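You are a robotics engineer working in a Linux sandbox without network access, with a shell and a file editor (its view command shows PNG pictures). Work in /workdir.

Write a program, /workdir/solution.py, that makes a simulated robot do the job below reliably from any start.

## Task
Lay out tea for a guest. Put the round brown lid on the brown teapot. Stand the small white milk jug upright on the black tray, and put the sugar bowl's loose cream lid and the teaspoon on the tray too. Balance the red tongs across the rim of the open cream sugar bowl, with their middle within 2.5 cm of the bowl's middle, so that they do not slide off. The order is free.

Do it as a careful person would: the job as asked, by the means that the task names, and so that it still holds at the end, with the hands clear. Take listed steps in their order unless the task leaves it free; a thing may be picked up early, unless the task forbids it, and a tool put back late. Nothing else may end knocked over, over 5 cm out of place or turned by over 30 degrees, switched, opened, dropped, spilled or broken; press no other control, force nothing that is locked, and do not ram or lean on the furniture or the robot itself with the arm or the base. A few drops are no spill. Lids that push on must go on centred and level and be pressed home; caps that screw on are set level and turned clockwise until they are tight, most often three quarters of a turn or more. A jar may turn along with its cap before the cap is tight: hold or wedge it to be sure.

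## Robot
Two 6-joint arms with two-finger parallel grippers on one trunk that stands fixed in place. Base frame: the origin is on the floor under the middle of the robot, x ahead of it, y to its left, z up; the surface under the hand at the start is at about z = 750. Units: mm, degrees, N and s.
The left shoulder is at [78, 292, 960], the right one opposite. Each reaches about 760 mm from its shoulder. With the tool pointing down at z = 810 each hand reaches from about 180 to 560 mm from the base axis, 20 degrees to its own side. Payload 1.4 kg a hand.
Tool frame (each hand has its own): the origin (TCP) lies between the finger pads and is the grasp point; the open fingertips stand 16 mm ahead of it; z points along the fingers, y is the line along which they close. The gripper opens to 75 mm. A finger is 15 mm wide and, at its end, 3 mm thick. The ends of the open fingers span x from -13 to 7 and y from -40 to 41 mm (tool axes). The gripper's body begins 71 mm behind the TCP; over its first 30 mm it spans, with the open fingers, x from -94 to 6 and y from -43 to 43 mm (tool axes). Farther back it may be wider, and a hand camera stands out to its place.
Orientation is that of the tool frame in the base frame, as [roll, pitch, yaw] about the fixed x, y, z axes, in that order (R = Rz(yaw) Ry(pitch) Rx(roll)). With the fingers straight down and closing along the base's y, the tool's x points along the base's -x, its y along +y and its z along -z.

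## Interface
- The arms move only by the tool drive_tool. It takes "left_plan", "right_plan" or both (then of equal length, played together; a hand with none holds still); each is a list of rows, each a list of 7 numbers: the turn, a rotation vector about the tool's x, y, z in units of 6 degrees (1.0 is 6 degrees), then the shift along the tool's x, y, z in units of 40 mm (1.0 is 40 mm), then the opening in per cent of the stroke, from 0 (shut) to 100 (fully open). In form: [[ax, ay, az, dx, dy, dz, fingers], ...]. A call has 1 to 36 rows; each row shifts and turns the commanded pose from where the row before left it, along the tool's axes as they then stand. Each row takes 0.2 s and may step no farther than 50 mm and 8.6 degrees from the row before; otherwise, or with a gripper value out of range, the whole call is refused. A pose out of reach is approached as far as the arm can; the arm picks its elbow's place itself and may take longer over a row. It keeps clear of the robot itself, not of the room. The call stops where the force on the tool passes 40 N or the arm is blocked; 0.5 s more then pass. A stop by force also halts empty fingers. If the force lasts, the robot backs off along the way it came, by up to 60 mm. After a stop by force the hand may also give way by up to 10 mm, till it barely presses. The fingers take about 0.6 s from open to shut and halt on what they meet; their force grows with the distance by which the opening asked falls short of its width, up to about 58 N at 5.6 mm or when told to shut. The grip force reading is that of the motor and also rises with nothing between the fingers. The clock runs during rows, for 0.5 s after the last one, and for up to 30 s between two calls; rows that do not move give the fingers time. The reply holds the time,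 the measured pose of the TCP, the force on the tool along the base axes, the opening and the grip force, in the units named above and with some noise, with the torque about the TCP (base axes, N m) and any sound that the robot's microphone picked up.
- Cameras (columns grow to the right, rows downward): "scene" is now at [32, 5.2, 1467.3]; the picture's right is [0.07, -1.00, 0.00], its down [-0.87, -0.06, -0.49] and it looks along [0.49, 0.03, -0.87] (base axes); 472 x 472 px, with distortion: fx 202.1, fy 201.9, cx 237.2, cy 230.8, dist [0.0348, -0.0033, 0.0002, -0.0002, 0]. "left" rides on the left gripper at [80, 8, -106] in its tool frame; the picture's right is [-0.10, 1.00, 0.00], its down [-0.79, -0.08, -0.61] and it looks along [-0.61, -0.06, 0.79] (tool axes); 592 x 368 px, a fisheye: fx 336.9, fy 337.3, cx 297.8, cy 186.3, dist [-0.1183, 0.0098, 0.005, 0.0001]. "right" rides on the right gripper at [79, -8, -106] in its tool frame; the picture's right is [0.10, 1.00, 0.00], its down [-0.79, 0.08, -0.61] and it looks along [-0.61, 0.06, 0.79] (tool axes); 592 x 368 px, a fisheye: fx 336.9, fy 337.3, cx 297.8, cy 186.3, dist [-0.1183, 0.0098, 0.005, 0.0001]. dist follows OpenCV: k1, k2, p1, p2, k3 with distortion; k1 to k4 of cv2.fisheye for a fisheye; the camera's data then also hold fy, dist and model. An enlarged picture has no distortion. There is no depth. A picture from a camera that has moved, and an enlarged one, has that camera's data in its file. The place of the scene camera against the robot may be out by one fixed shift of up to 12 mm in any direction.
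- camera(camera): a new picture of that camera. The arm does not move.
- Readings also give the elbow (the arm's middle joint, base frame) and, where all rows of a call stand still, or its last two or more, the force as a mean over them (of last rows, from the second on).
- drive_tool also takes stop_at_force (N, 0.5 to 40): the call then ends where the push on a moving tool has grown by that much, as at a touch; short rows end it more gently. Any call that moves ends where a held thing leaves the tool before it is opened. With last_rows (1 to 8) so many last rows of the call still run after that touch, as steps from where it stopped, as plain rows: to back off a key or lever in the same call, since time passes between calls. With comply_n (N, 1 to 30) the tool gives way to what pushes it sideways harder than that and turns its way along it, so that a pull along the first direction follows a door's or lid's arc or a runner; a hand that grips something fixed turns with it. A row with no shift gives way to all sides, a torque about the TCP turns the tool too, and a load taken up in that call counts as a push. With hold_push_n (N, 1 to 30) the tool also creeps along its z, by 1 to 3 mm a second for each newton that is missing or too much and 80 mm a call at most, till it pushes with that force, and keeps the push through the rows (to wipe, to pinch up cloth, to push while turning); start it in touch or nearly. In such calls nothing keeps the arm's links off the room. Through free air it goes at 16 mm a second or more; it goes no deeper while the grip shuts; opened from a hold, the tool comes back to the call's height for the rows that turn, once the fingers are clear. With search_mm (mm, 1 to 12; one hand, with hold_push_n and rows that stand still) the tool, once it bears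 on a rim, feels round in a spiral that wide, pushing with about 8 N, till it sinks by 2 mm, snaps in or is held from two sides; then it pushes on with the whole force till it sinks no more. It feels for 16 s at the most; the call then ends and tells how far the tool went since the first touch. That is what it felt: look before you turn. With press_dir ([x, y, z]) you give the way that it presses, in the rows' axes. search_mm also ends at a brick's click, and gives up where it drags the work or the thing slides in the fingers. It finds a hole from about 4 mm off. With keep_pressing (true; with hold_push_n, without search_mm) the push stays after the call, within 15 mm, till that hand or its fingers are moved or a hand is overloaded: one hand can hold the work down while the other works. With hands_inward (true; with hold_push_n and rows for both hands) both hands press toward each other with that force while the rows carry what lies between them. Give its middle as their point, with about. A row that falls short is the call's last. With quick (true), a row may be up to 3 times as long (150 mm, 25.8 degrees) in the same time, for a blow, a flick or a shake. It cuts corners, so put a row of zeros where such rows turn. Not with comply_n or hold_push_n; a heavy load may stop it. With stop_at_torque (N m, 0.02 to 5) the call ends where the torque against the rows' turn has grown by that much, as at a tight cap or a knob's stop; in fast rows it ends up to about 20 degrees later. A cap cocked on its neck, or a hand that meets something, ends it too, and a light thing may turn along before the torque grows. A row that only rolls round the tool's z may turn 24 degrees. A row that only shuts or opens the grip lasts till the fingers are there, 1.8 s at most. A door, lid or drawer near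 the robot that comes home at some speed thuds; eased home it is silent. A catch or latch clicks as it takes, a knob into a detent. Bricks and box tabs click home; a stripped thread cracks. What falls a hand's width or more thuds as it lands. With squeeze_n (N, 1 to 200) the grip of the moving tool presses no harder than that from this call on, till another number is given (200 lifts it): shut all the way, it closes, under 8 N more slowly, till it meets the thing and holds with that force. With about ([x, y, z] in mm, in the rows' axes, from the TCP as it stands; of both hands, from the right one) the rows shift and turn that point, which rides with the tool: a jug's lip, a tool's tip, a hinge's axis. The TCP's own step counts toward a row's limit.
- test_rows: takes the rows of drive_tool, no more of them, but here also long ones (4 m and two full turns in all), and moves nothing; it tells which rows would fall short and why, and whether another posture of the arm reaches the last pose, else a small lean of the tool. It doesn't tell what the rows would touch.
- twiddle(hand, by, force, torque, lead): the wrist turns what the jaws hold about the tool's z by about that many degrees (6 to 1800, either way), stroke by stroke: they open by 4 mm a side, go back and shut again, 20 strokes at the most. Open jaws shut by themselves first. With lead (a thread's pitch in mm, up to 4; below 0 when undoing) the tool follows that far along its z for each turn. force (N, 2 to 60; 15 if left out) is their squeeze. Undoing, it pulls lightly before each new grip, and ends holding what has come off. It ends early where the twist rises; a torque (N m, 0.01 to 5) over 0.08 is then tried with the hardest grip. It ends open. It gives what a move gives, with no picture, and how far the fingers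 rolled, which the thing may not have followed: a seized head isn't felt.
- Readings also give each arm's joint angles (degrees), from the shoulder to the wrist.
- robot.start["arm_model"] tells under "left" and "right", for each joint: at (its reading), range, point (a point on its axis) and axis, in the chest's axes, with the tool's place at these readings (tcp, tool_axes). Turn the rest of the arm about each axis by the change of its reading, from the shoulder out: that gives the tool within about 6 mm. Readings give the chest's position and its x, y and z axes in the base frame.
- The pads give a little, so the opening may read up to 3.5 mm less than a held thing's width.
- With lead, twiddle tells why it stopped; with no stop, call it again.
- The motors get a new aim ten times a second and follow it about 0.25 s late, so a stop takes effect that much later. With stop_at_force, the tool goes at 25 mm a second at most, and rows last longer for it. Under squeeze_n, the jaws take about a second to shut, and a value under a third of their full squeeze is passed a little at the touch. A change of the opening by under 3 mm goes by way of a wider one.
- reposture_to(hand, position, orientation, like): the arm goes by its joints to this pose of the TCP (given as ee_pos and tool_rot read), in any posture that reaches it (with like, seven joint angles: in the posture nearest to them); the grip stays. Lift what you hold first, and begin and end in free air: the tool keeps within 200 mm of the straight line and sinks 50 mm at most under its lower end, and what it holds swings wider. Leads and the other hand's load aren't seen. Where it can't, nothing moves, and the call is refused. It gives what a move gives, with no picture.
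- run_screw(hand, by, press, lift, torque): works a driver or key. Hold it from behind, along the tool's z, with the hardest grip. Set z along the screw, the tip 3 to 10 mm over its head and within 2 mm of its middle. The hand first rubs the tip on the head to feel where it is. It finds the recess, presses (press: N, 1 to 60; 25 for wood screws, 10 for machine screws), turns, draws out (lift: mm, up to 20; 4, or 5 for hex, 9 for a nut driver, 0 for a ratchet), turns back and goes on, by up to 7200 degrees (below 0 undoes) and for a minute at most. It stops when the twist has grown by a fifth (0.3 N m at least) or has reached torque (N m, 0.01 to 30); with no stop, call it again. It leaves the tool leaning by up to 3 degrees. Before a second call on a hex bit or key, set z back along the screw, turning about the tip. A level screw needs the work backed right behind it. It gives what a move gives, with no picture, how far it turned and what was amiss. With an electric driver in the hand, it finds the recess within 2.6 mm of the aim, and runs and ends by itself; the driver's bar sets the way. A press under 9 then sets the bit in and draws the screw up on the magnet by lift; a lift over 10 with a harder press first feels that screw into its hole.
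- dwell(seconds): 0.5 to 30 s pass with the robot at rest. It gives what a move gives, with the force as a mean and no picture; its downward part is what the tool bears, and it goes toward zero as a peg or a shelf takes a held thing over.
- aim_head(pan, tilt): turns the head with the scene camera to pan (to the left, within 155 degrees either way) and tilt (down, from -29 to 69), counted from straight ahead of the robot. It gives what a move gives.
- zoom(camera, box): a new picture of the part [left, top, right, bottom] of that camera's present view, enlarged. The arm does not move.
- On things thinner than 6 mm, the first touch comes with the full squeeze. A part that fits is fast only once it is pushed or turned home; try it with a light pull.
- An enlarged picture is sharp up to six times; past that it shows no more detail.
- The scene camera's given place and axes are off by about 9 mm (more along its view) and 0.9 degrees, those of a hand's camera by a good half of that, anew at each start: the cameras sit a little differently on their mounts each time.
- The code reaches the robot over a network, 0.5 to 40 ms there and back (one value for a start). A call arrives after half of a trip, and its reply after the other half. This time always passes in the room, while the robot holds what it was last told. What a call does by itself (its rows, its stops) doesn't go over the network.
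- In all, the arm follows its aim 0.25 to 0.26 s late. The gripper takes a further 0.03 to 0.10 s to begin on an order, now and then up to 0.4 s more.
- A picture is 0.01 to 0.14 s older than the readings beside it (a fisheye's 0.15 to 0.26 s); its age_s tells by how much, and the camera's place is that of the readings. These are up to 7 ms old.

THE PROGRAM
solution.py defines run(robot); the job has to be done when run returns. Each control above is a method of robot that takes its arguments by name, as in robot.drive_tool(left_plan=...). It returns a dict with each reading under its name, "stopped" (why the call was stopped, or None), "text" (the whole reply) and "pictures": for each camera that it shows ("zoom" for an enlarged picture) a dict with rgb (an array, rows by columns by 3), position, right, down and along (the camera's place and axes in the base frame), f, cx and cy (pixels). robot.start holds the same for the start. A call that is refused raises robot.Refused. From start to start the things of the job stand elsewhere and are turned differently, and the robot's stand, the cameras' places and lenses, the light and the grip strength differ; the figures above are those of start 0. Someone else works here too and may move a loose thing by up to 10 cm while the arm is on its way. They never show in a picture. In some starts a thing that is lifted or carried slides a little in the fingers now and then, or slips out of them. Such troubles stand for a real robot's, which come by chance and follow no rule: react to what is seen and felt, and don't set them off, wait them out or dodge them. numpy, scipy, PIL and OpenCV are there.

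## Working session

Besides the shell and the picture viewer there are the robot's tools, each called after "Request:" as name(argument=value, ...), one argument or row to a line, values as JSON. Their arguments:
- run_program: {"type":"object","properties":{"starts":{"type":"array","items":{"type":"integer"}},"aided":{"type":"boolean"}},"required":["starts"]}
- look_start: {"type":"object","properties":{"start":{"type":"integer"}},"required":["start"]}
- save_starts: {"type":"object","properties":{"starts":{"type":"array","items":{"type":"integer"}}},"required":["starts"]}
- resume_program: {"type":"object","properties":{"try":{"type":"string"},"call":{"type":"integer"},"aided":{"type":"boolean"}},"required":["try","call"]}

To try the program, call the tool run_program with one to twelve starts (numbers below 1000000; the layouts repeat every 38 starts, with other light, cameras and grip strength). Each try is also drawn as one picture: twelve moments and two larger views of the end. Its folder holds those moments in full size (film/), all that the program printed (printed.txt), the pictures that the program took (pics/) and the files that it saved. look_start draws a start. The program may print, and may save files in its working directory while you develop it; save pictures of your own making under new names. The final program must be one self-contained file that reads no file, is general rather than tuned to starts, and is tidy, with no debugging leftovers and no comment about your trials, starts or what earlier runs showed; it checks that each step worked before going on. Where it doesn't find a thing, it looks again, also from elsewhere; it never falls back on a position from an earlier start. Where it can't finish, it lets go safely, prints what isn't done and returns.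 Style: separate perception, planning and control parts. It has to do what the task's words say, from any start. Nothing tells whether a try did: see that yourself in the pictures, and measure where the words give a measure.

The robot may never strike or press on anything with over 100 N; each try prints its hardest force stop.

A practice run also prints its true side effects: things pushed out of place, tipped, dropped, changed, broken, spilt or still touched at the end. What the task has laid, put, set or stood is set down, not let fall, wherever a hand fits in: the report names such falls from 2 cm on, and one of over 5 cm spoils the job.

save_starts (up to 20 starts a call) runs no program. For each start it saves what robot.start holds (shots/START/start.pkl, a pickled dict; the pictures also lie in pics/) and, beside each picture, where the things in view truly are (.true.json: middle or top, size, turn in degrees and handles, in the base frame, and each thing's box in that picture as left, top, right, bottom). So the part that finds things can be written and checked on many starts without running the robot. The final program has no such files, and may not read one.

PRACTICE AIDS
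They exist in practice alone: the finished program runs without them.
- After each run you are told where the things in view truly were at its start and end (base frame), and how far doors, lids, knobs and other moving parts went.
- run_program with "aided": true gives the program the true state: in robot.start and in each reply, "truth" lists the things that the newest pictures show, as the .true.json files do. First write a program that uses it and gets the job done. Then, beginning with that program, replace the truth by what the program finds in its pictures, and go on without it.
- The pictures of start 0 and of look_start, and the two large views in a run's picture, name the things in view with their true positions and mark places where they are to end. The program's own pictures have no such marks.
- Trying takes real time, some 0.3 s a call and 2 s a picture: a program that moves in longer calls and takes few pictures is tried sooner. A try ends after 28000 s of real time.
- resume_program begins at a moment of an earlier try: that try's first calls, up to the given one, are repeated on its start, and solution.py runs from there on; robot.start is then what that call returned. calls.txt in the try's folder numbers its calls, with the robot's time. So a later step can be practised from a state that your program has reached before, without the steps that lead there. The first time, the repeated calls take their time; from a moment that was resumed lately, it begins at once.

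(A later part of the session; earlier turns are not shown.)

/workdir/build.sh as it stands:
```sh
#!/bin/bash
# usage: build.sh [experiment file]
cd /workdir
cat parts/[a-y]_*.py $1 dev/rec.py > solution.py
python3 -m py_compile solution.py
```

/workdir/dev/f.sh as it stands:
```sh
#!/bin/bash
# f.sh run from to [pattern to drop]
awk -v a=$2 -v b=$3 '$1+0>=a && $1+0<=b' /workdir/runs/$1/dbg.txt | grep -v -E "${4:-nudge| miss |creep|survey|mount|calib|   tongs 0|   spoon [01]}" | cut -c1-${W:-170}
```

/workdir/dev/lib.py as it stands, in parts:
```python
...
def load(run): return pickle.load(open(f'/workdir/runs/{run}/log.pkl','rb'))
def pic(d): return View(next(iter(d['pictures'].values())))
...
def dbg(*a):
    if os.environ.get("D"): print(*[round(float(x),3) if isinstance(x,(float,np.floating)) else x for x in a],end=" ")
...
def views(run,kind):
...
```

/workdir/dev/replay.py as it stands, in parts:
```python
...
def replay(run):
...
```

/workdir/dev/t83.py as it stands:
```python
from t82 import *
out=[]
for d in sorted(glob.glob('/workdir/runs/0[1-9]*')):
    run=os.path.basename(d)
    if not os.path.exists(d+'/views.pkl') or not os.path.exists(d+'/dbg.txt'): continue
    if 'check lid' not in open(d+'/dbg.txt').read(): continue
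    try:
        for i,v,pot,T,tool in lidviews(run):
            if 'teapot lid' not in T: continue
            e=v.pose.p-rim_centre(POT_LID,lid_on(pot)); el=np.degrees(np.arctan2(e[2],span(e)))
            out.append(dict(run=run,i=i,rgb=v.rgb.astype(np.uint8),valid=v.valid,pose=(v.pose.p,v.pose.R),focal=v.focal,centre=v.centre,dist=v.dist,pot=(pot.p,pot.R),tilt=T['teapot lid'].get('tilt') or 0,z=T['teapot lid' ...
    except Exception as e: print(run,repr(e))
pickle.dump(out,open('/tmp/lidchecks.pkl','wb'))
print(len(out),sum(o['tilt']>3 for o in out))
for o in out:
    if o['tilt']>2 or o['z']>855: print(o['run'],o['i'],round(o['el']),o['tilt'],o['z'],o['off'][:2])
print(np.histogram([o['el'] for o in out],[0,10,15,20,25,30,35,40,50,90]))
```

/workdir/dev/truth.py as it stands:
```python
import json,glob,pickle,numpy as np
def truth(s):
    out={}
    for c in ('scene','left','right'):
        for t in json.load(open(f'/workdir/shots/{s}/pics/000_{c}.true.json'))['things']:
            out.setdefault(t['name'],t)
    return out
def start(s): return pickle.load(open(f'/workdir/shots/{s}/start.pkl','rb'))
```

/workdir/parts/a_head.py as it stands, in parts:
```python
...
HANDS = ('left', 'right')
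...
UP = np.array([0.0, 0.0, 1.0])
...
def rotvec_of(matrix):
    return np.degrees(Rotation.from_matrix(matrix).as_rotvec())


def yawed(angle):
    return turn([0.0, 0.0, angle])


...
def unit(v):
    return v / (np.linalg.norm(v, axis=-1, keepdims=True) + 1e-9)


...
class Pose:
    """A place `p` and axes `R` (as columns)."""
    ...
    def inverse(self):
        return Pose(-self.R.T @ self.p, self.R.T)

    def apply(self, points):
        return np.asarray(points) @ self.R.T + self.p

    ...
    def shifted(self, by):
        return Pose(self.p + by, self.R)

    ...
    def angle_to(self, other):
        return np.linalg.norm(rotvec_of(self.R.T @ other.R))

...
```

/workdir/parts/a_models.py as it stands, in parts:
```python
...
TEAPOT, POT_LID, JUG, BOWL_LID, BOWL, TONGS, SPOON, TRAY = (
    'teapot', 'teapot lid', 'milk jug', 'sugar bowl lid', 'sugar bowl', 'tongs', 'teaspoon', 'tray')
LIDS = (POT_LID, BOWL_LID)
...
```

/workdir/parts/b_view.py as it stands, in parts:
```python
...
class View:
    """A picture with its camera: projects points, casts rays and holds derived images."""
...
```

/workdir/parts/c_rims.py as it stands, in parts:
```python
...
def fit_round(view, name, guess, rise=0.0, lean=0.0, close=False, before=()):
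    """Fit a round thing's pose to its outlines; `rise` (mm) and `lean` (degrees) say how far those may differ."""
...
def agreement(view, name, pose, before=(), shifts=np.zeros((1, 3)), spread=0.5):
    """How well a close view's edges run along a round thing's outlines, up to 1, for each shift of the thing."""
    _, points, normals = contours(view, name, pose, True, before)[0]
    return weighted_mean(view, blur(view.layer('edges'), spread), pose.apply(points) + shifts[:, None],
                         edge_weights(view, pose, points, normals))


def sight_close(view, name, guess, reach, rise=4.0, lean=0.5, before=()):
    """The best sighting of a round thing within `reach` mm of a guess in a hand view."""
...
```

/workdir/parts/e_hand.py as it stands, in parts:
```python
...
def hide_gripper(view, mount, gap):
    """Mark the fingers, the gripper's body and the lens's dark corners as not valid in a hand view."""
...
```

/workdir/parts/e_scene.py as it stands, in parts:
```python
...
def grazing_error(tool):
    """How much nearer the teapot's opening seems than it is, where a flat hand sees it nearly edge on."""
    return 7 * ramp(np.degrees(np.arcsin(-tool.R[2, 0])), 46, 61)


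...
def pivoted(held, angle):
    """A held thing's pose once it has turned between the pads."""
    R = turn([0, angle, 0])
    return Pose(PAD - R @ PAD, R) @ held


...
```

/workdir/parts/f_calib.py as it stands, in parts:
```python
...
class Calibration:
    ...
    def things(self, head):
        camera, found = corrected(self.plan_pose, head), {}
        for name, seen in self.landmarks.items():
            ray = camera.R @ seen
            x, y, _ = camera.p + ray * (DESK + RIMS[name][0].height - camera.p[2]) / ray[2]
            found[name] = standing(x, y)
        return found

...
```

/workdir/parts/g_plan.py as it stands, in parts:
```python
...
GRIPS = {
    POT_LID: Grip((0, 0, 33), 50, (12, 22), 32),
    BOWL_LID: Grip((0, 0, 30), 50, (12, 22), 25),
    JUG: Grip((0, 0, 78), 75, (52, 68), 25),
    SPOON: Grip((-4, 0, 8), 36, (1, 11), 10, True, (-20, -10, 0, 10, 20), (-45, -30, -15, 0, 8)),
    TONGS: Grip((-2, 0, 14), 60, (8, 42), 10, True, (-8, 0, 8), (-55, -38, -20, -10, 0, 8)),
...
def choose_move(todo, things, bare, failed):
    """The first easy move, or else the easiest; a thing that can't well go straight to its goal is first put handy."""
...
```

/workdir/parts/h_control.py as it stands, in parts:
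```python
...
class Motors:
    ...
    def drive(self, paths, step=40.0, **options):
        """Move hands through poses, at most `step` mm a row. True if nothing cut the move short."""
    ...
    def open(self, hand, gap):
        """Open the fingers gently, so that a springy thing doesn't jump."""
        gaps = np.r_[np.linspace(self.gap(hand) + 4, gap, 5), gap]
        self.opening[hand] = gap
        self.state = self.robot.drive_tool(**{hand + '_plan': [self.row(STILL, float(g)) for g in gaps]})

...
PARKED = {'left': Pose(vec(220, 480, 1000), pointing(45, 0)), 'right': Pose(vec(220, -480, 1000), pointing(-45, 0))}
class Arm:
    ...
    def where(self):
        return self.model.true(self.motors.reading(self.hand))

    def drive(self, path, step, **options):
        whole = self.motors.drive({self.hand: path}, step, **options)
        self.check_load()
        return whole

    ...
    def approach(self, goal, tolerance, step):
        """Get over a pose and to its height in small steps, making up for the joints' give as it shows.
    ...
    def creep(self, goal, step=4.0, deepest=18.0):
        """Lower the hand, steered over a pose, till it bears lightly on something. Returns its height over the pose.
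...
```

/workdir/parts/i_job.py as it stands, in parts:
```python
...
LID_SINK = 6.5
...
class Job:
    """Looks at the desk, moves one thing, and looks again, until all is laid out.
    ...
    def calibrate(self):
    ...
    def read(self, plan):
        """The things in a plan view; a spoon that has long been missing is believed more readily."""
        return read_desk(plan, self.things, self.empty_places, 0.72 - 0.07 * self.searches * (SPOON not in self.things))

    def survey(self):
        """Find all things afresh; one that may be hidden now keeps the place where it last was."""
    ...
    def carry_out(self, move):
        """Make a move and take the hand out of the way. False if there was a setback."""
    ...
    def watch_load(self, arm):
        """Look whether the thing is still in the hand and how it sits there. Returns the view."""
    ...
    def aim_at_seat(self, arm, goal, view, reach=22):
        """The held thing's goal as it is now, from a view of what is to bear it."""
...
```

```bash
cd /workdir; cat > dev/e36.py <<'E'


_seated, _seat_lid = lid_is_seated, Job.seat_lid
_E = dict(k=0)
def lid_is_seated(view, teapot):
    _seated(view, teapot)
    return False
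def _off_seat(self, arm, goal):
    k = _E['k']
    if k % 3 == 0:
        return _seat_lid(self, arm, goal)
    arm.approach((goal @ arm.held.inverse()).shifted((LID_SINK + 12) * UP), 2.5, 8)
    goal = self.aim_at_seat(arm, goal, self.watch_load(arm), 22)
    tool = arm.where()
    outward = unit(np.cross(tool.R[:, 1], UP))
    shift = (grazing_error(tool) - 1) * outward + _E['rng'].uniform(4, 7) * yawed(_E['a'] + 135 * k) @ outward
    on_rim = (goal @ arm.held.inverse()).shifted(shift + LID_SINK * UP)
    arm.approach(on_rim.shifted(6 * UP), 1, 4)
    arm.creep(on_rim, 3.0)
    return goal
Job.seat_lid = _off_seat
def _work(self):
    _E['rng'] = np.random.default_rng(int(self.robot.start['pictures']['scene']['f'] * 1000)); _E['a'] = _E['rng'].uniform(0, 360)
    self.motors.drive({hand: [PARKED[hand]] for hand in HANDS})
    self.robot.aim_head(pan=8, tilt=56)
    self.calibrate()
    self.survey()
    for k in range(1, 11):
        _E['k'] = k
        if not {POT_LID, TEAPOT} <= self.things.keys():
            break
        move = choose_move([POT_LID], self.things, self.bare, self.failed)
        if move is None:
            break
        self.carry_out(move)
        self.survey()
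Job.work = _work
E
./build.sh dev/e36.py
```

```text
(no output)
```

Request:
run_program(
  starts=[337,240,254,231,169,135],
  aided=true,
)

```text
start 337: the program ran to its end; ended at 232 s after 241 calls; force stops 2, the hardest at 40 N; side effects: none; picture: runs/042_start337/film.png
truly, at the start (base frame, mm): teapot lid middle [643.0, 282.0, 770.0], turned -13.0 degrees; teapot middle [710.0, 479.0, 797.0], turned -10.0 degrees; milk jug middle [608.0, -10.0, 800.0], turned 0.0 degrees; tea tray top [415.0, -266.0, 755.0], turned 93.0 degrees; sugar bowl lid middle [706.0, 108.0, 768.0], turned 139.0 degrees; teaspoon middle [447.0, -51.0, 757.0], turned 17.0 degrees; tongs middle [553.0, 276.0, 765.0], turned -90.0 degrees; sugar bowl middle [473.0, 135.0, 782.0], turned 99.0 degrees; leather tray middle [415.0, -266.0, 761.0], turned 93.0 degrees; top desk drawer middle [509.0, 130.0, 613.0], slid to 0.0 (shut 0.0, open 360.0)
truly, at the end (base frame, mm): teapot lid middle [709.0, 478.0, 858.0], turned -21.0 degrees; teapot middle [710.0, 479.0, 797.0], turned -10.0 degrees; milk jug middle [608.0, -10.0, 800.0], turned 0.0 degrees; tea tray top [415.0, -266.0, 755.0], turned 93.0 degrees; sugar bowl lid middle [706.0, 108.0, 768.0], turned 139.0 degrees; teaspoon middle [447.0, -51.0, 757.0], turned 17.0 degrees; tongs middle [553.0, 276.0, 765.0], turned -90.0 degrees; sugar bowl middle [473.0, 135.0, 782.0], turned 99.0 degrees; leather tray middle [415.0, -266.0, 761.0], turned 93.0 degrees; tea bag middle [597.0, -460.0, 760.0]
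truly, parts that move: top desk drawer slides from 0 (shut) to 360 (open) mm: 0 at the start, 0 to 0 on the way, 0 at the end; kettle lid turns from 0 (shut) to 80 (open) degrees: 0 at the start, 0 to 0 on the way, 0 at the end; kettle switch turns from 0 (shut) to 14 (open) degrees: 0 at the start, 0 to 0 on the way, 0 at the end; kettle lid button slides from 0 (shut) to 3 (open) mm: -0 at the start, -0 to -0 on the way, -0 at the end; earbud case lid turns from 0 (shut) to 100 (open) degrees: -0 at the start, -0 to -0 on the way, -0 at the end
Moving the teapot lid: the left hand met something.
Moving the teapot lid: the left hand could not get there.
Not done: the lid is not on the teapot; the sugar bowl's lid is not on the tray; the teaspoon is not on the tray; the milk jug is not on the tray; the tongs are not across the sugar bowl.

start 240: the program ran to its end; ended at 781 s after 846 calls; force stops 0; side effects: none; picture: runs/042_start240/film.png
truly, at the start (base frame, mm): teapot lid middle [512.0, 322.0, 770.0], turned -48.0 degrees; teapot middle [704.0, 439.0, 797.0], turned -6.0 degrees; milk jug middle [545.0, -44.0, 800.0], turned -2.0 degrees; tea tray top [410.0, -270.0, 755.0], turned -90.0 degrees; sugar bowl lid middle [643.0, 61.0, 768.0], turned -82.0 degrees; teaspoon middle [336.0, -37.0, 757.0], turned 144.0 degrees; tongs middle [372.0, 368.0, 765.0], turned -90.0 degrees; sugar bowl middle [327.0, 174.0, 782.0], turned 158.0 degrees; leather tray middle [410.0, -270.0, 761.0], turned -90.0 degrees; top desk drawer middle [459.0, 80.0, 613.0], slid to 0.0 (shut 0.0, open 360.0)
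truly, at the end (base frame, mm): teapot lid middle [704.0, 442.0, 858.0], turned -53.0 degrees; teapot middle [704.0, 439.0, 797.0], turned -6.0 degrees; milk jug middle [545.0, -44.0, 800.0], turned -2.0 degrees; tea tray top [410.0, -270.0, 755.0], turned -90.0 degrees; sugar bowl lid middle [643.0, 61.0, 768.0], turned -82.0 degrees; teaspoon middle [336.0, -37.0, 757.0], turned 144.0 degrees; tongs middle [372.0, 368.0, 765.0], turned -90.0 degrees; sugar bowl middle [327.0, 174.0, 782.0], turned 158.0 degrees; leather tray middle [410.0, -270.0, 761.0], turned -90.0 degrees; tea bag middle [547.0, -510.0, 760.0]
truly, parts that move: top desk drawer slides from 0 (shut) to 360 (open) mm: 0 at the start, 0 to 0 on the way, 0 at the end; kettle lid turns from 0 (shut) to 80 (open) degrees: 0 at the start, 0 to 0 on the way, 0 at the end; kettle switch turns from 0 (shut) to 14 (open) degrees: 0 at the start, 0 to 0 on the way, 0 at the end; desk light switch rocker turns from -7 (shut) to 7 (open) degrees: 7 at the start, 7 to 7 on the way, 7 at the end; kettle lid button slides from 0 (shut) to 3 (open) mm: -0 at the start, -0 to -0 on the way, -0 at the end; earbud case lid turns from 0 (shut) to 100 (open) degrees: -0 at the start, -0 to -0 on the way, -0 at the end
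Not done: the lid is not on the teapot; the sugar bowl's lid is not on the tray; the teaspoon is not on the tray; the milk jug is not on the tray; the tongs are not across the sugar bowl.

start 254: the program ran to its end; ended at 909 s after 1013 calls; force stops 0; side effects: none; picture: runs/042_start254/film.png
truly, at the start (base frame, mm): teapot lid middle [519.0, 232.0, 770.0], turned -79.0 degrees; teapot middle [689.0, 479.0, 797.0], turned -168.0 degrees; milk jug middle [630.0, -21.0, 800.0], turned -31.0 degrees; tea tray top [410.0, -220.0, 755.0], turned -90.0 degrees; sugar bowl lid middle [626.0, 115.0, 768.0], turned -132.0 degrees; teaspoon middle [398.0, 11.0, 757.0], turned 8.0 degrees; tongs middle [515.0, 422.0, 765.0], turned -90.0 degrees; sugar bowl middle [288.0, 183.0, 782.0], turned -96.0 degrees; leather tray middle [410.0, -220.0, 761.0], turned -90.0 degrees; top desk drawer middle [459.0, 130.0, 613.0], slid to 0.0 (shut 0.0, open 360.0)
truly, at the end (base frame, mm): teapot lid middle [687.0, 476.0, 857.0], turned 80.0 degrees; teapot middle [687.0, 478.0, 797.0], turned -168.0 degrees; milk jug middle [630.0, -21.0, 800.0], turned -31.0 degrees; tea tray top [410.0, -220.0, 755.0], turned -90.0 degrees; sugar bowl lid middle [626.0, 115.0, 768.0], turned -132.0 degrees; teaspoon middle [398.0, 11.0, 757.0], turned 8.0 degrees; tongs middle [515.0, 422.0, 765.0], turned -90.0 degrees; sugar bowl middle [288.0, 183.0, 782.0], turned -96.0 degrees; leather tray middle [410.0, -220.0, 761.0], turned -90.0 degrees; tea bag middle [547.0, -460.0, 760.0]
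truly, parts that move: top desk drawer slides from 0 (shut) to 360 (open) mm: 0 at the start, 0 to 0 on the way, 0 at the end; kettle lid turns from 0 (shut) to 80 (open) degrees: 0 at the start, 0 to 0 on the way, 0 at the end; kettle switch turns from 0 (shut) to 14 (open) degrees: 0 at the start, 0 to 0 on the way, 0 at the end; kettle lid button slides from 0 (shut) to 3 (open) mm: -0 at the start, -0 to -0 on the way, -0 at the end; desk light switch rocker turns from -7 (shut) to 7 (open) degrees: 7 at the start, 7 to 7 on the way, 7 at the end; earbud case lid turns from 0 (shut) to 100 (open) degrees: -0 at the start, -0 to -0 on the way, -0 at the end
Moving the teapot lid: it does not sink into the opening.
Not done: the lid is not on the teapot; the sugar bowl's lid is not on the tray; the teaspoon is not on the tray; the milk jug is not on the tray; the tongs are not across the sugar bowl.

start 231: the program ran to its end; ended at 723 s after 743 calls; force stops 0; side effects: none; picture: runs/042_start231/film.png
truly, at the start (base frame, mm): teapot lid middle [552.0, 225.0, 770.0], turned 73.0 degrees; teapot middle [679.0, 453.0, 797.0], turned 180.0 degrees; milk jug middle [558.0, -60.0, 800.0], turned 0.0 degrees; tea tray top [410.0, -270.0, 755.0], turned -90.0 degrees; sugar bowl lid middle [567.0, 121.0, 768.0], turned 11.0 degrees; teaspoon middle [400.0, 59.0, 757.0], turned -12.0 degrees; tongs middle [346.0, 349.0, 765.0], turned -90.0 degrees; sugar bowl middle [429.0, 190.0, 782.0], turned 102.0 degrees; leather tray middle [410.0, -270.0, 761.0], turned -90.0 degrees; top desk drawer middle [459.0, 80.0, 613.0], slid to 0.0 (shut 0.0, open 360.0)
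truly, at the end (base frame, mm): teapot lid middle [679.0, 453.0, 858.0], turned 142.0 degrees; teapot middle [679.0, 453.0, 797.0], turned 180.0 degrees; milk jug middle [558.0, -60.0, 800.0], turned 0.0 degrees; tea tray top [410.0, -270.0, 755.0], turned -90.0 degrees; sugar bowl lid middle [567.0, 121.0, 768.0], turned 11.0 degrees; teaspoon middle [400.0, 59.0, 757.0], turned -12.0 degrees; tongs middle [346.0, 349.0, 765.0], turned -90.0 degrees; sugar bowl middle [429.0, 190.0, 782.0], turned 102.0 degrees; leather tray middle [410.0, -270.0, 761.0], turned -90.0 degrees; tea bag middle [547.0, -510.0, 760.0]
truly, parts that move: top desk drawer slides from 0 (shut) to 360 (open) mm: 0 at the start, 0 to 0 on the way, 0 at the end; kettle lid turns from 0 (shut) to 80 (open) degrees: 0 at the start, 0 to 0 on the way, 0 at the end; kettle switch turns from 0 (shut) to 14 (open) degrees: 0 at the start, 0 to 0 on the way, 0 at the end; desk light switch rocker turns from -7 (shut) to 7 (open) degrees: 7 at the start, 7 to 7 on the way, 7 at the end; kettle lid button slides from 0 (shut) to 3 (open) mm: -0 at the start, -0 to -0 on the way, -0 at the end; earbud case lid turns from 0 (shut) to 100 (open) degrees: -0 at the start, -0 to -0 on the way, -0 at the end
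Moving the teapot lid: the left hand met something.
Not done: the lid is not on the teapot; the sugar bowl's lid is not on the tray; the teaspoon is not on the tray; the milk jug is not on the tray; the tongs are not across the sugar bowl.

start 169: the program ran to its end; ended at 750 s after 768 calls; force stops 0; side effects: none; picture: runs/042_start169/film.png
truly, at the start (base frame, mm): teapot lid middle [575.0, 227.0, 770.0], turned -176.0 degrees; teapot middle [677.0, 350.0, 797.0], turned 0.0 degrees; milk jug middle [608.0, -60.0, 800.0], turned 0.0 degrees; tea tray top [402.0, -271.0, 755.0], turned 85.0 degrees; sugar bowl lid middle [591.0, 34.0, 768.0], turned 85.0 degrees; teaspoon middle [461.0, 38.0, 757.0], turned 6.0 degrees; tongs middle [389.0, 338.0, 765.0], turned -90.0 degrees; sugar bowl middle [454.0, 131.0, 782.0], turned 162.0 degrees; leather tray middle [402.0, -271.0, 761.0], turned 85.0 degrees
truly, at the end (base frame, mm): teapot lid middle [681.0, 349.0, 854.0], turned -155.0 degrees; teapot middle [677.0, 350.0, 797.0], turned 0.0 degrees; milk jug middle [608.0, -60.0, 800.0], turned 0.0 degrees; tea tray top [402.0, -271.0, 755.0], turned 85.0 degrees; sugar bowl lid middle [591.0, 34.0, 768.0], turned 85.0 degrees; teaspoon middle [461.0, 38.0, 757.0], turned 6.0 degrees; tongs middle [389.0, 338.0, 765.0], turned -90.0 degrees; sugar bowl middle [454.0, 131.0, 782.0], turned 162.0 degrees; leather tray middle [402.0, -271.0, 761.0], turned 85.0 degrees; tea bag middle [597.0, -510.0, 760.0]
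truly, parts that move: top desk drawer slides from 0 (shut) to 360 (open) mm: 0 at the start, 0 to 0 on the way, 0 at the end; kettle lid turns from 0 (shut) to 80 (open) degrees: 0 at the start, 0 to 0 on the way, 0 at the end; kettle switch turns from 0 (shut) to 14 (open) degrees: 0 at the start, 0 to 0 on the way, 0 at the end; kettle lid button slides from 0 (shut) to 3 (open) mm: -0 at the start, -0 to -0 on the way, -0 at the end; earbud case lid turns from 0 (shut) to 100 (open) degrees: -0 at the start, -0 to -0 on the way, -0 at the end
Not done: the lid is not on the teapot; the sugar bowl's lid is not on the tray; the teaspoon is not on the tray; the milk jug is not on the tray; the tongs are not across the sugar bowl.

start 135: the program ran to its end; ended at 713 s after 732 calls; force stops 0; side effects: none; picture: runs/042_start135/film.png
truly, at the start (base frame, mm): teapot lid middle [522.0, 122.0, 770.0], turned -20.0 degrees; teapot middle [641.0, 298.0, 797.0], turned 91.0 degrees; milk jug middle [558.0, -110.0, 800.0], turned 0.0 degrees; tea tray top [410.0, -320.0, 755.0], turned -90.0 degrees; sugar bowl lid middle [634.0, 5.0, 768.0], turned -54.0 degrees; teaspoon middle [392.0, -20.0, 757.0], turned 168.0 degrees; tongs middle [414.0, 349.0, 765.0], turned -90.0 degrees; sugar bowl middle [381.0, 79.0, 782.0], turned -161.0 degrees; leather tray middle [410.0, -320.0, 761.0], turned -90.0 degrees
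truly, at the end (base frame, mm): teapot lid middle [640.0, 300.0, 857.0], turned -13.0 degrees; teapot middle [641.0, 298.0, 797.0], turned 91.0 degrees; milk jug middle [558.0, -110.0, 800.0], turned 0.0 degrees; tea tray top [410.0, -320.0, 755.0], turned -90.0 degrees; sugar bowl lid middle [634.0, 5.0, 768.0], turned -54.0 degrees; teaspoon middle [392.0, -20.0, 757.0], turned 168.0 degrees; tongs middle [414.0, 349.0, 765.0], turned -90.0 degrees; sugar bowl middle [381.0, 79.0, 782.0], turned -161.0 degrees; leather tray middle [410.0, -320.0, 761.0], turned -90.0 degrees; tea bag middle [547.0, -560.0, 760.0]
truly, parts that move: top desk drawer slides from 0 (shut) to 360 (open) mm: 0 at the start, 0 to 0 on the way, 0 at the end; kettle lid turns from 0 (shut) to 80 (open) degrees: 0 at the start, 0 to 0 on the way, 0 at the end; kettle switch turns from 0 (shut) to 14 (open) degrees: 0 at the start, 0 to 0 on the way, 0 at the end; desk light switch rocker turns from -7 (shut) to 7 (open) degrees: 7 at the start, 7 to 7 on the way, 7 at the end; kettle lid button slides from 0 (shut) to 3 (open) mm: -0 at the start, -0 to -0 on the way, -0 at the end; earbud case lid turns from 0 (shut) to 100 (open) degrees: -0 at the start, -0 to -0 on the way, -0 at the end
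Not done: the lid is not on the teapot; the sugar bowl's lid is not on the tray; the teaspoon is not on the tray; the milk jug is not on the tray; the tongs are not across the sugar bowl.
```

```bash
cd /workdir; grep -n -E "MOVE|SETBACK|stop|check lid|pad at" runs/042_start337/dbg.txt | cut -c1-170; grep -n -E "MOVE|SETBACK|stop" runs/042_start231/dbg.txt | cut -c1-170; cd dev; python3 t83.py | tail -1; python3 t83.py | head -1
```

```text
7:40 34.2 MOVE teapot lid left 8.6 True 50.0 [625.18 281.6  789.43] [706.54 480.75 834.  ]
24:59 60.1 pad at [ 0.03  0.38 11.86] 750.3
48:74 77.3       stop: 49.0]
54:74 77.3 SETBACK the left hand met something
57:75 78.1       stop: 41.2]
64:76 78.8       stop: 37.3]
73:78 80.3       stop: 47.0]
81:80 82.0       stop: 49.0]
88:81 83.0       stop: stopped in row 2 (left hand): the force on the tool passed its limit at 40 N (the readings are from after the stop); the commanded pose is now the 
93:92 87.9 MOVE teapot lid left 1.54 True 55.0 [697.32 479.77 872.74] [705.2 482.  834. ]
105:108 109.9 pad at [-2.58 -0.28  8.86] 840.14
130:124 127.6 SETBACK the left hand could not get there
178:157 157.6   check lid 0.54 16.21 0.47 10.59
186:172 166.1 MOVE teapot lid left 1.88 True 55.0 [694.73 472.37 872.74] [701.4  477.12 834.  ]
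193:183 184.5   check lid 0.7 18.03 0.72 7.77
199:188 189.4 pad at [-0.93 -0.79  8.8 ] 841.29
256:228 225.2   check lid 0.83 16.49 0.68 5.35
7:40 34.5 MOVE teapot lid left 4.67 True 45.0 [553.4  230.68 790.07] [686.04 454.24 834.  ]
46:73 79.1       stop: 52.9]
52:73 79.1 SETBACK the left hand met something
55:74 80.0       stop: 51.3]
93:105 105.6 MOVE teapot lid left 4.53 True 45.0 [555.57 230.75 790.07] [686.01 454.26 834.  ]
167:174 171.0 MOVE teapot lid left 1.03 True 50.0 [681.2  453.32 873.43] [688.64 455.15 834.  ]
260:253 244.9 MOVE teapot lid left 1.03 True 50.0 [676.61 451.52 873.43] [684.05 453.35 834.  ]
336:322 311.5 MOVE teapot lid left 1.03 True 50.0 [678.49 452.4  873.43] [685.93 454.24 834.  ]
413:392 379.5 MOVE teapot lid left 1.03 True 50.0 [677.9  451.35 873.43] [685.34 453.18 834.  ]
519:476 459.4 MOVE teapot lid left 1.03 True 50.0 [677.94 453.87 873.43] [685.37 455.73 834.  ]
588:541 524.2 MOVE teapot lid left 1.03 True 50.0 [678.18 452.42 873.43] [685.62 454.25 834.  ]
663:608 592.0 MOVE teapot lid left 1.03 True 50.0 [674.02 450.2  873.43] [681.46 452.02 834.  ]
742:679 660.0 MOVE teapot lid left 1.03 True 50.0 [679.39 453.25 873.43] [686.83 455.09 834.  ]
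(array([ 8, 10, 38, 41, 36, 33, 50, 13,  0]), array([ 0, 10, 15, 20, 25, 30, 35, 40, 50, 90]))
229 77
```

```bash
cd /workdir; dev/f.sh 042_start337 58 126 'survey|mount|calib|   spoon [01]|   tongs' | grep -v "^[a-z]\|^$" | cut -c1-135 | head -80; cd dev; python3 - <<'E'
from lib import *
L=load('042_start337'); print(L[74][1]['text'][:900])
E
```

```text
58 59.4     nudge [-0.65 -0.12 -9.01] [2.47 0.39 8.37] 5.0 [0.6, 0.9, 2.8]
59 60.1 pad at [ 0.03  0.38 11.86] 750.3
60        TRUE teapot lid [643. 281. 770.   0.] -13.0 
60 62.2 gap 18.8
60 62.2     nudge [ 0.01 -0.   24.13] [0.93 0.88 5.37] -7.0 [-2.3, 0.8, 1.0]
61 63.0     nudge [-0.09 -0.   23.03] [ 1.02  0.88 -0.53] -7.0 [-1.7, -0.1, -1.4]
62        TRUE teapot lid [642. 281. 770.   0.] -13.0 
62 63.7     nudge [ 0.91  0.7  22.43] [ 0.09  0.18 -6.93] -7.0 [2.4, -0.4, -3.2]
63        TRUE teapot lid [638. 281. 771.   1.] -13.0 
63 64.4     nudge [ 4.21 -0.   21.73] [ -3.85   0.39 -13.23] -7.0 [2.8, -0.1, -3.3]
64        TRUE teapot lid [636. 281. 773.   2.] -13.0 
64 65.2     nudge [ 5.91 -0.1  19.63] [ -8.49   0.49 -18.13] -7.0 [1.3, -0.1, -2.6]
65        TRUE teapot lid [641. 281. 780.   1.] -13.0 
65 65.9     nudge [ 1.51 -0.   11.53] [ -8.23   0.46 -17.03] -7.0 [9.0, 0.0, -5.0]
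66        TRUE teapot lid [642. 281. 788.   1.] -13.0 
66 66.6     nudge [-0.09 -0.    4.53] [ -7.68   0.46 -17.03] -3.62 [0.2, -0.2, -3.9]
67        TRUE teapot lid [644. 281. 792.   0.] -13.0 
68        TRUE teapot lid [643. 281. 795.   0.] -13.0 
70 69.1   held 0.8 [-0.72 -0.26 11.58] tilt [ 0.01 -0.19 -0.01]
70 69.1 carry 4.43 [706.54 480.75 834.  ] 89.73
71        TRUE teapot lid [707. 473. 874.   3.] 0.0 [ -5.76  -5.51 874.  ]
72        TRUE teapot lid [713. 474. 891.   1.] 0.0 [  0.24  -4.51 891.  ]
73 76.1   held 0.72 [ 3.98 -0.18 17.24] tilt [ 0.32 -4.64 -0.39]
73 76.1     nudge [ 33.08  11.86 -11.15] [-1.24 -3.31  1.03] 0.0 [-13.0, -4.2, -2.3]
74        TRUE teapot lid [704. 473. 869.   3.] 0.0 [ -8.76  -5.51 869.  ]
74 77.3       stop: 49.0]
74 77.3 SETBACK the left hand met something
74 77.3     nudge [13.92  3.83 16.85] [0. 0. 0.] -7.0 [-6.8, -2.8, 0.4]
75        TRUE teapot lid [699. 472. 864.   4.] 0.0 [-13.76  -6.51 864.  ]
75 78.1       stop: 41.2]
76        TRUE teapot lid [699. 472. 865.   4.] 0.0 [-13.76  -6.51 865.  ]
76 78.8       stop: 37.3]
76 78.8     nudge [   0.67    0.18 -100.52] [0. 0. 0.] 4.0 [2.0, 0.5, -2.7]
77        TRUE teapot lid [701. 472. 866.   4.] 0.0 [-11.76  -6.51 866.  ]
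78        TRUE teapot lid [696. 472. 862.   5.] 1.0 [-16.76  -6.51 862.  ]
78 80.3       stop: 47.0]
79        TRUE teapot lid [699. 473. 860.  12.] 1.0 [-13.76  -5.51 860.  ]
79 81.2     nudge [24.33  6.7  32.19] [-3.  -1.4 -3.3] -7.0 [-11.9, -3.1, -2.0]
80 82.0       stop: 49.0]
81        TRUE teapot lid [701. 474. 860.  10.] 1.0 [-11.76  -4.51 860.  ]
81 83.0       stop: stopped in row 2 (left hand): the force on the tool passed its limit at 40 N (the readings are from after the stop)
82        TRUE teapot lid [705. 476. 860.  14.] 0.0 [ -7.76  -2.51 860.  ]
92 87.9 MOVE teapot lid left 1.54 True 55.0 [697.32 479.77 872.74] [705.2 482.  834. ]
93 98.8     nudge [  0.09  -2.03 -14.6 ] [-0.09  2.03 14.6 ] 11.68 [-1.3, -0.1, 0.9]
96 100.5     nudge [ 22.37   0.15 -24.11] [ 0.34  2.56 16.38] 0.0 [-3.9, -1.0, 0.5]
97 102.0     nudge [  7.57   0.35 -23.31] [-0.52  2.25 15.58] 0.0 [-8.1, -2.3, -0.5]
98 102.7     nudge [  2.37  -1.05 -23.01] [-0.62  3.41 15.28] 10.0 [-14.3, -3.3, -1.8]
99 103.4     nudge [  0.57   1.05 -17.11] [-0.48  2.04 19.38] 10.0 [-1.9, 0.1, 1.4]
100 104.1     nudge [-0.03  0.75 -7.41] [-0.28  1.61 19.68] 5.92 [2.2, 0.9, 2.5]
103 105.9     nudge [  2.54   2.16 -18.81] [-0.26  1.48 17.41] 5.0 [-2.6, -0.5, 1.0]
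104 107.0     nudge [  1.54   0.96 -11.21] [-1.04  1.17 14.81] 5.0 [3.2, 0.1, 0.3]
105 107.8     nudge [-0.06  1.26 -8.81] [-0.52  0.2  17.41] 5.0 [0.1, 0.0, 1.0]
106 108.5     nudge [-1.76 -0.44 -5.81] [ 1.23  1.01 19.41] 4.65 [-1.3, -1.1, 2.2]
107 109.2     nudge [ 0.54 -0.44  3.09] [ 0.16  1.32 15.15] -2.47 [-3.8, -1.2, 2.1]
108 109.9 pad at [-2.58 -0.28  8.86] 840.14
109        TRUE teapot lid [706. 473. 860.  14.] -1.0 [ -6.76  -5.51 860.  ]
109 111.9 gap 18.8
109 111.9     nudge [-0.09 -0.02 24.08] [ 1.08  1.03 11.78] -7.0 [-0.5, -0.2, -0.4]
110 112.6     nudge [ 0.11  0.38 23.38] [0.94 0.64 5.48] -7.0 [-1.8, -0.3, -1.7]
111        TRUE teapot lid [702. 472. 861.  15.] -1.0 [-10.76  -6.51 861.  ]
111 113.3     nudge [ 3.01  0.68 23.08] [-2.04  0.08 -1.22] -7.0 [-4.6, -0.5, -1.7]
112        TRUE teapot lid [702. 472. 864.  15.] -1.0 [-10.76  -6.51 864.  ]
112 114.0     nudge [ 3.21  1.08 19.78] [-4.35 -0.79 -4.92] -7.0 [-5.4, -0.3, -2.5]
113        TRUE teapot lid [704. 473. 869.  15.] -1.0 [ -8.76  -5.51 869.  ]
113 114.8     nudge [ 1.01  0.98 14.18] [-4.4  -1.45 -6.32] -7.0 [4.2, 1.2, -2.3]
114        TRUE teapot lid [705. 473. 871.  15.] -1.0 [ -7.76  -5.51 871.  ]
114 115.5     nudge [ 0.61  0.48 12.38] [ -4.71  -1.63 -11.52] -7.0 [-7.8, -2.0, -4.2]
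115        TRUE teapot lid [706. 473. 878.  14.] -1.0 [ -6.76  -5.51 878.  ]
115 116.2     nudge [-0.59 -0.12  5.28] [ -3.94  -1.36 -11.42] -4.22 [2.9, 0.6, -2.9]
116        TRUE teapot lid [706. 473. 881.  14.] -1.0 [ -6.76  -5.51 881.  ]
117        TRUE teapot lid [705. 473. 884.  14.] -1.0 [ -7.76  -5.51 884.  ]
119 118.7   held 0.7 [-3.51 -1.02  3.08] tilt [ 0.32  6.02 -0.5 ]
119 118.7 carry 0.38 [705.2 482.  834. ] 0.0
120        TRUE teapot lid [712. 478. 885.   3.] -1.0 [ -0.76  -0.51 885.  ]
122 125.6   held 0.69 [-2.34 -0.15  2.09] tilt [ 0.26  0.97 -0.57]
122 125.6     nudge [  4.13   1.37 -16.  ] [-2.72 -1.91 -7.74] 8.0 [5.3, 2.1, -0.7]
123        TRUE teapot lid [717. 481. 891.   1.] 0.0 [  4.24   2.49 891.  ]
123 126.8     nudge [ -0.57   1.07 -21.2 ] [-0.91 -2.56  5.46] 8.0 [3.5, 0.6, 1.2]
124        TRUE teapot lid [718. 481. 891.   1.] 0.0 [  5.24   2.49 891.  ]
124 127.6 SETBACK the left hand could not get there
time_s: 77.3
left_ee_pos: [713.8, 481.8, 934.1]
left_tool_rot: [177.6, 53.2, -167.3]
left_wrist_force: [-6.8, -2.8, 0.4]
left_torque: [0.07, -0.11, 0.02]
left_finger_gap: 18.5
left_gripper_force: 26.5
left_joint angles: [-15.4, 70.4, 0.0, 18.5, 37.9, 90.2, -1.6]
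left_elbow: [319.0, 371.0, 1049.0]
left hand out of reach, approached as far as the arm can: row 1 (row 1: the arm is stretched; short by 8.0 mm and 1.0 degrees)
right_ee_pos: [222.3, -481.6, 997.6]
right_tool_rot: [179.8, 0.0, 135.7]
right_wrist_force: [1.0, -1.6, 0.5]
right_torque: [-0.03, -0.02, 0.0]
right_finger_gap: 74.9
right_gripper_force: 0.1
right_joint angles: [-47.7, 3.4, 0.0, 97.1, 79.5, 89.8, -3.4]
right_elbow: [84.0, -326.0, 1224.0]
left joints allow a turn about the tool's z of: [110.0, -120.0]
chest position: [-0.0, -0.1, 960.1]
chest axes: [[1.0, 0.0, 0.0], [0.0, 1.0, 0.0], [0.0, 0.0, 1.0]]
head pan, tilt: [7.9, 
```

```bash
cd /workdir/dev; cat > t84.py <<'E'
from lib import *
import re
out=[]
for d in sorted(glob.glob('/workdir/runs/0[34]*')):
    run=os.path.basename(d)
    if not os.path.exists(d+'/views.pkl') or not os.path.exists(d+'/dbg.txt'): continue
    idx=set(map(int,re.findall(r'(?m)^(\d+) \S+   held 0',open(d+'/dbg.txt').read())))
    L=load(run); last=None; n=0
    for o in replay(run):
        if o['kind']!='hand' or not o['load']: n=0; continue
        if o['i'] in idx and o['load'] in LIDS:
            v=pic(L[o['i']][1]); hide_gripper(v,Pose(*o['mount']),o['gap']); tool=Pose(*o['tool']); p=tool.inverse()@Pose(*o['pose'])
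            T={}
            for _,dd in L[max(o['i']-3,0):o['i']+1]:
                for t in dd.get('truth') or []: T[t['name']]=t
            t=T.get(o['load'],{})
            out.append(dict(run=run,i=o['i'],n=n,name=o['load'],rgb=v.rgb.astype(np.uint8),valid=v.valid,pose=(p.p,p.R),focal=v.focal,centre=v.centre,dist=v.dist,held=o['held'],tool=o['tool'],tilt=t.get('tilt'),c=t.get('centre'))); n+=1
pickle.dump(out,open('/tmp/lidheld.pkl','wb')); print(len(out))
E
python3 t84.py; cat >> lib.py <<'E'
def unpack(f):
    for d in pickle.load(open('/tmp/'+f+'.pkl','rb')):
        p,R=d['pose']; v=View(dict(rgb=d['rgb'],position=p,right=R[:,0],down=R[:,1],along=R[:,2],f=d['focal'][0],fy=d['focal'][1],cx=d['centre'][0],cy=d['centre'][1],dist=d['dist'],model='fisheye')); v.valid=d['valid']
        yield dict(d,view=v,**{k:Pose(*d[k]) for k in ('tool','held','pot') if k in d})
E
cat > t85.py <<'E'
from lib import *
part=int(sys.argv[1]); res=[]
for k,d in enumerate(unpack('lidheld')):
    if k%2!=part: continue
    v,held,name=d['view'],d['held'],d['name']
    cands=[sight_close(v,name,pivoted(held,a),10,5.,5.) for a in range(-24,25,8)]
    own=fit_round(v,name,held,0.5,0.5,True).pose
    res.append(dict(k=k,run=d['run'],i=d['i'],n=d['n'],name=name,a0=agreement(v,name,held)[0],a1=agreement(v,name,own)[0],own=(own.p,own.R),c=[(s.support,s.pose.p,s.pose.R) for s in cands],held=(held.p,held.R),tool=(d['tool'].p,d['tool'].R),tilt=d['tilt'],cen=d['c']))
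pickle.dump(res,open('/tmp/held%d.pkl'%part,'wb'))
E
time (python3 t85.py 0 & python3 t85.py 1; wait)
```

```text
674
real	2m34.065s
user	4m45.655s
sys	0m10.028s
```

```bash
cd /workdir/dev; cat > t86.py <<'E'
from lib import *
R=sorted(pickle.load(open('/tmp/held0.pkl','rb'))+pickle.load(open('/tmp/held1.pkl','rb')),key=lambda r:r['k'])
tilt=lambda M:np.degrees(np.arccos(min(M[2,2],1)))
rows=[]
for r in R:
    held,tool=Pose(*r['held']),Pose(*r['tool'])
    s,p,M=max(zip(r['c'],range(-24,25,8)),key=lambda x:x[0][0]-0.005*abs(x[1]))[0]; new=Pose(p,M)
    pt=GRIPS[r['name']].point
    dz=new.apply(pt)-held.apply(pt); da=rotvec_of(new.R@held.R.T)
    if abs(da[1])>2.5 or np.linalg.norm(dz)>4.5:
        print(r['run'][:3]+r['run'][9:],r['i'],r['n'],r['name'][:3],'a0 %.2f a1 %.2f best %.2f'%(r['a0'],r['a1'],s),'d',dz.round(0),'da %.0f'%da[1],'| true',r['tilt'],'old %.0f new %.0f'%(tilt(tool.R@held.R),tilt(tool.R@M)))
    rows.append((r['n']>0,s-r['a1'],np.linalg.norm(dz)))
rows=np.array(rows)
for n in (0,1): print(n,np.percentile(rows[rows[:,0]==n,1],[50,90,97,100]),np.percentile(rows[rows[:,0]==n,2],[50,90,97,100]))
E
python3 t86.py | cut -c1-110 | awk '$3>0 || NF<14' | tail -60
```

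```text
032102 68 1 tea a0 -0.02 a1 0.10 best 0.71 d [ 5. -0.  4.] da 2 | true 5 old 8 new 6
03271 157 3 tea a0 0.69 a1 0.68 best 0.72 d [-2.  1.  2.] da -3 | true 1 old 0 new 3
03271 161 4 tea a0 0.71 a1 0.71 best 0.69 d [ 2. -0. -1.] da 3 | true 4 old 1 new 2
033134 78 2 tea a0 0.78 a1 0.78 best 0.82 d [-1. -0. -1.] da 4 | true 1 old 0 new 4
033134 87 4 tea a0 0.77 a1 0.80 best 0.79 d [ 3. -1. -3.] da -2 | true 4 old 1 new 3
033140 70 1 tea a0 0.12 a1 0.17 best 0.82 d [ 4. -0.  3.] da 1 | true 1 old 0 new 2
035157 350 1 sug a0 0.62 a1 0.75 best 0.77 d [ 3.  2. -6.] da 2 | true 5 old 2 new 5
036169 80 2 tea a0 0.75 a1 0.74 best 0.75 d [-2.  0.  3.] da 3 | true 0 old 0 new 3
036175 94 3 tea a0 0.19 a1 0.26 best 0.81 d [ 3. -0.  5.] da -1 | true 1 old 0 new 1
03712 534 4 tea a0 0.61 a1 0.62 best 0.63 d [-5. -1.  7.] da -3 | true 2 old 1 new 3
03712 623 2 tea a0 0.58 a1 0.58 best 0.56 d [ 2.  1. -1.] da 3 | true 6 old 1 new 4
03712 958 27 tea a0 0.50 a1 0.53 best 0.56 d [-7. -1.  7.] da -7 | true 3 old 1 new 6
03712 1030 1 tea a0 0.55 a1 0.55 best 0.55 d [ 3. -0. -4.] da 1 | true 8 old 1 new 3
03712 1065 4 tea a0 0.53 a1 0.53 best 0.59 d [ 5.  0. -6.] da 2 | true 5 old 1 new 3
0376 666 3 tea a0 0.21 a1 0.24 best 0.81 d [ 4. -0.  4.] da -1 | true 1 old 1 new 0
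041316 344 4 tea a0 0.58 a1 0.54 best 0.55 d [-0.  1.  1.] da -3 | true 1 old 0 new 3
042135 147 1 tea a0 0.56 a1 0.59 best 0.72 d [-1.  1.  2.] da 7 | true 7 old 0 new 8
042169 375 1 tea a0 0.60 a1 0.63 best 0.75 d [ 5. -4. -7.] da 0 | true 3 old 2 new 4
042169 383 2 tea a0 0.72 a1 0.72 best 0.72 d [-2. -1.  2.] da 3 | true 0 old 0 new 3
042169 444 1 tea a0 0.71 a1 0.71 best 0.75 d [-1.  1.  1.] da 3 | true 2 old 0 new 3
042231 72 1 tea a0 0.64 a1 0.63 best 0.66 d [ 2. -0. -1.] da -4 | true 1 old 0 new 4
042231 78 2 tea a0 0.63 a1 0.63 best 0.75 d [-2.  0.  1.] da 5 | true 6 old 1 new 5
042231 507 1 tea a0 0.56 a1 0.56 best 0.61 d [-0.  0.  1.] da -4 | true 0 old 1 new 3
042231 512 2 tea a0 0.63 a1 0.61 best 0.60 d [ 1. -0. -1.] da 3 | true 2 old 1 new 2
042231 572 1 tea a0 0.60 a1 0.59 best 0.66 d [ 2. -3. -3.] da 1 | true 6 old 1 new 3
042231 578 2 tea a0 0.65 a1 0.68 best 0.69 d [ 3. -1. -4.] da 1 | true 3 old 0 new 2
042240 143 2 tea a0 0.67 a1 0.69 best 0.72 d [-0. -0. -3.] da 6 | true 1 old 8 new 3
042240 208 2 tea a0 0.62 a1 0.68 best 0.74 d [ 4.  3. -6.] da 3 | true 4 old 0 new 3
042240 557 1 tea a0 0.29 a1 0.46 best 0.57 d [-8. -4. 12.] da -4 | true 5 old 2 new 2
042240 565 2 tea a0 0.61 a1 0.61 best 0.76 d [ 5.  5. -9.] da 3 | true 5 old 0 new 4
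042254 216 2 tea a0 0.39 a1 0.40 best 0.42 d [ 3.  2. -4.] da 1 | true 9 old 0 new 1
042254 367 11 tea a0 0.56 a1 0.60 best 0.63 d [ 3. -2. -3.] da 1 | true 5 old 1 new 2
042254 388 12 tea a0 0.62 a1 0.65 best 0.68 d [ 0. -1. -1.] da 3 | true 3 old 1 new 3
042254 590 2 tea a0 0.51 a1 0.53 best 0.56 d [ 6.  0. -7.] da 5 | true 6 old 0 new 5
042254 656 1 tea a0 0.46 a1 0.53 best 0.54 d [ 3.  3. -4.] da 3 | true 3 old 2 new 5
042254 662 2 tea a0 0.57 a1 0.57 best 0.61 d [ 10.   1. -12.] da -2 | true 2 old 0 new 2
042254 755 1 tea a0 0.14 a1 0.13 best 0.36 d [ 1. -9. -6.] da 7 | true 12 old 2 new 9
042254 760 2 tea a0 0.17 a1 0.21 best 0.40 d [ -8. -11.   1.] da 1 | true 15 old 0 new 2
042337 73 1 tea a0 0.11 a1 0.16 best 0.72 d [5. 0. 6.] da -5 | true 1 old 0 new 5
0 [0.   0.26 0.57 0.73] [ 1.97  4.86  8.94 17.91]
1 [0.   0.03 0.08 0.64] [ 0.99  3.23  6.12 15.62]
```

```bash
cd /workdir/dev; cat > t87.py <<'E'
from lib import *
part=int(sys.argv[1]); res={}
for k,d in enumerate(unpack('lidheld')):
    if k%2!=part: continue
    s=sight_close(d['view'],d['name'],d['held'],10,5.,0.5); res[k]=(s.support,s.pose.p,s.pose.R)
pickle.dump(res,open('/tmp/slide%d.pkl'%part,'wb'))
E
python3 t87.py 0 & python3 t87.py 1; wait; cat > t88.py <<'E'
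from lib import *
R=sorted(pickle.load(open('/tmp/held0.pkl','rb'))+pickle.load(open('/tmp/held1.pkl','rb')),key=lambda r:r['k'])
S={**pickle.load(open('/tmp/slide0.pkl','rb')),**pickle.load(open('/tmp/slide1.pkl','rb'))}
tilt=lambda M:np.degrees(np.arccos(min(M[2,2],1)))
def pick(r,keep,caution,pure):
    held=Pose(*r['held'])
    if keep is None: c=[(s-0.005*abs(a),s,Pose(p,M)) for (s,p,M),a in zip(r['c'],range(-24,25,8))]
    else: c=[(r['a0']+keep,1,held)]+[(s-caution*min(Pose(p,M).angle_to(held),8),s,Pose(p,M)) for s,p,M in r['c']+[S[r['k']]]*pure]
    _,s,p=max(c,key=lambda x:x[0]); return p if s>0.45 else held
for keep,caution,pure in [(None,0,0),(0.05,0.005,0),(0.08,0.005,0),(0.05,0.01,1),(0.08,0.01,1),(0.05,0.015,1),(0.08,0.02,1)]:
    E=[]
    for r in R:
        if r['tilt'] is None: continue
        p=pick(r,keep,caution,pure); tool=Pose(*r['tool']); pt=GRIPS[r['name']].point
        E.append((r['n']>0,abs(tilt(tool.R@p.R)-r['tilt']),np.linalg.norm(p.apply(pt)-Pose(*r['held']).apply(pt)),tilt(tool.R@p.R)-r['tilt']))
    E=np.array(E); m=E[:,0]>0
    print(keep,caution,pure,'tilt err',E[~m,1].mean().round(2),E[m,1].mean().round(2),'over',(E[:,3]>2.5).sum(),'under',(E[:,3]<-3.5).sum(),'moves>3',(E[m,2]>3).sum(),'kept first',(E[~m,2]==0).mean().round(2))
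for r in R:
    if r['run']=='042_start337' and r['i']==73: print(S[r['k']][0],[round(c[0],2) for c in r['c']])
E
python3 t88.py
```

```text
None 0 0 tilt err 0.94 0.91 over 17 under 18 moves>3 48 kept first 0.0
0.05 0.005 0 tilt err 0.86 1.01 over 10 under 21 moves>3 24 kept first 0.29
0.08 0.005 0 tilt err 0.91 1.03 over 12 under 24 moves>3 17 kept first 0.38
0.05 0.01 1 tilt err 0.93 1.02 over 12 under 24 moves>3 20 kept first 0.31
0.08 0.01 1 tilt err 0.92 1.05 over 12 under 28 moves>3 17 kept first 0.38
0.05 0.015 1 tilt err 0.91 1.05 over 12 under 28 moves>3 17 kept first 0.31
0.08 0.02 1 tilt err 0.91 1.07 over 13 under 29 moves>3 14 kept first 0.39
0.7192522581106157 [np.float64(0.47), np.float64(0.43), np.float64(0.73), np.float64(0.72), np.float64(0.68), np.float64(0.52), np.float64(0.41)]
```

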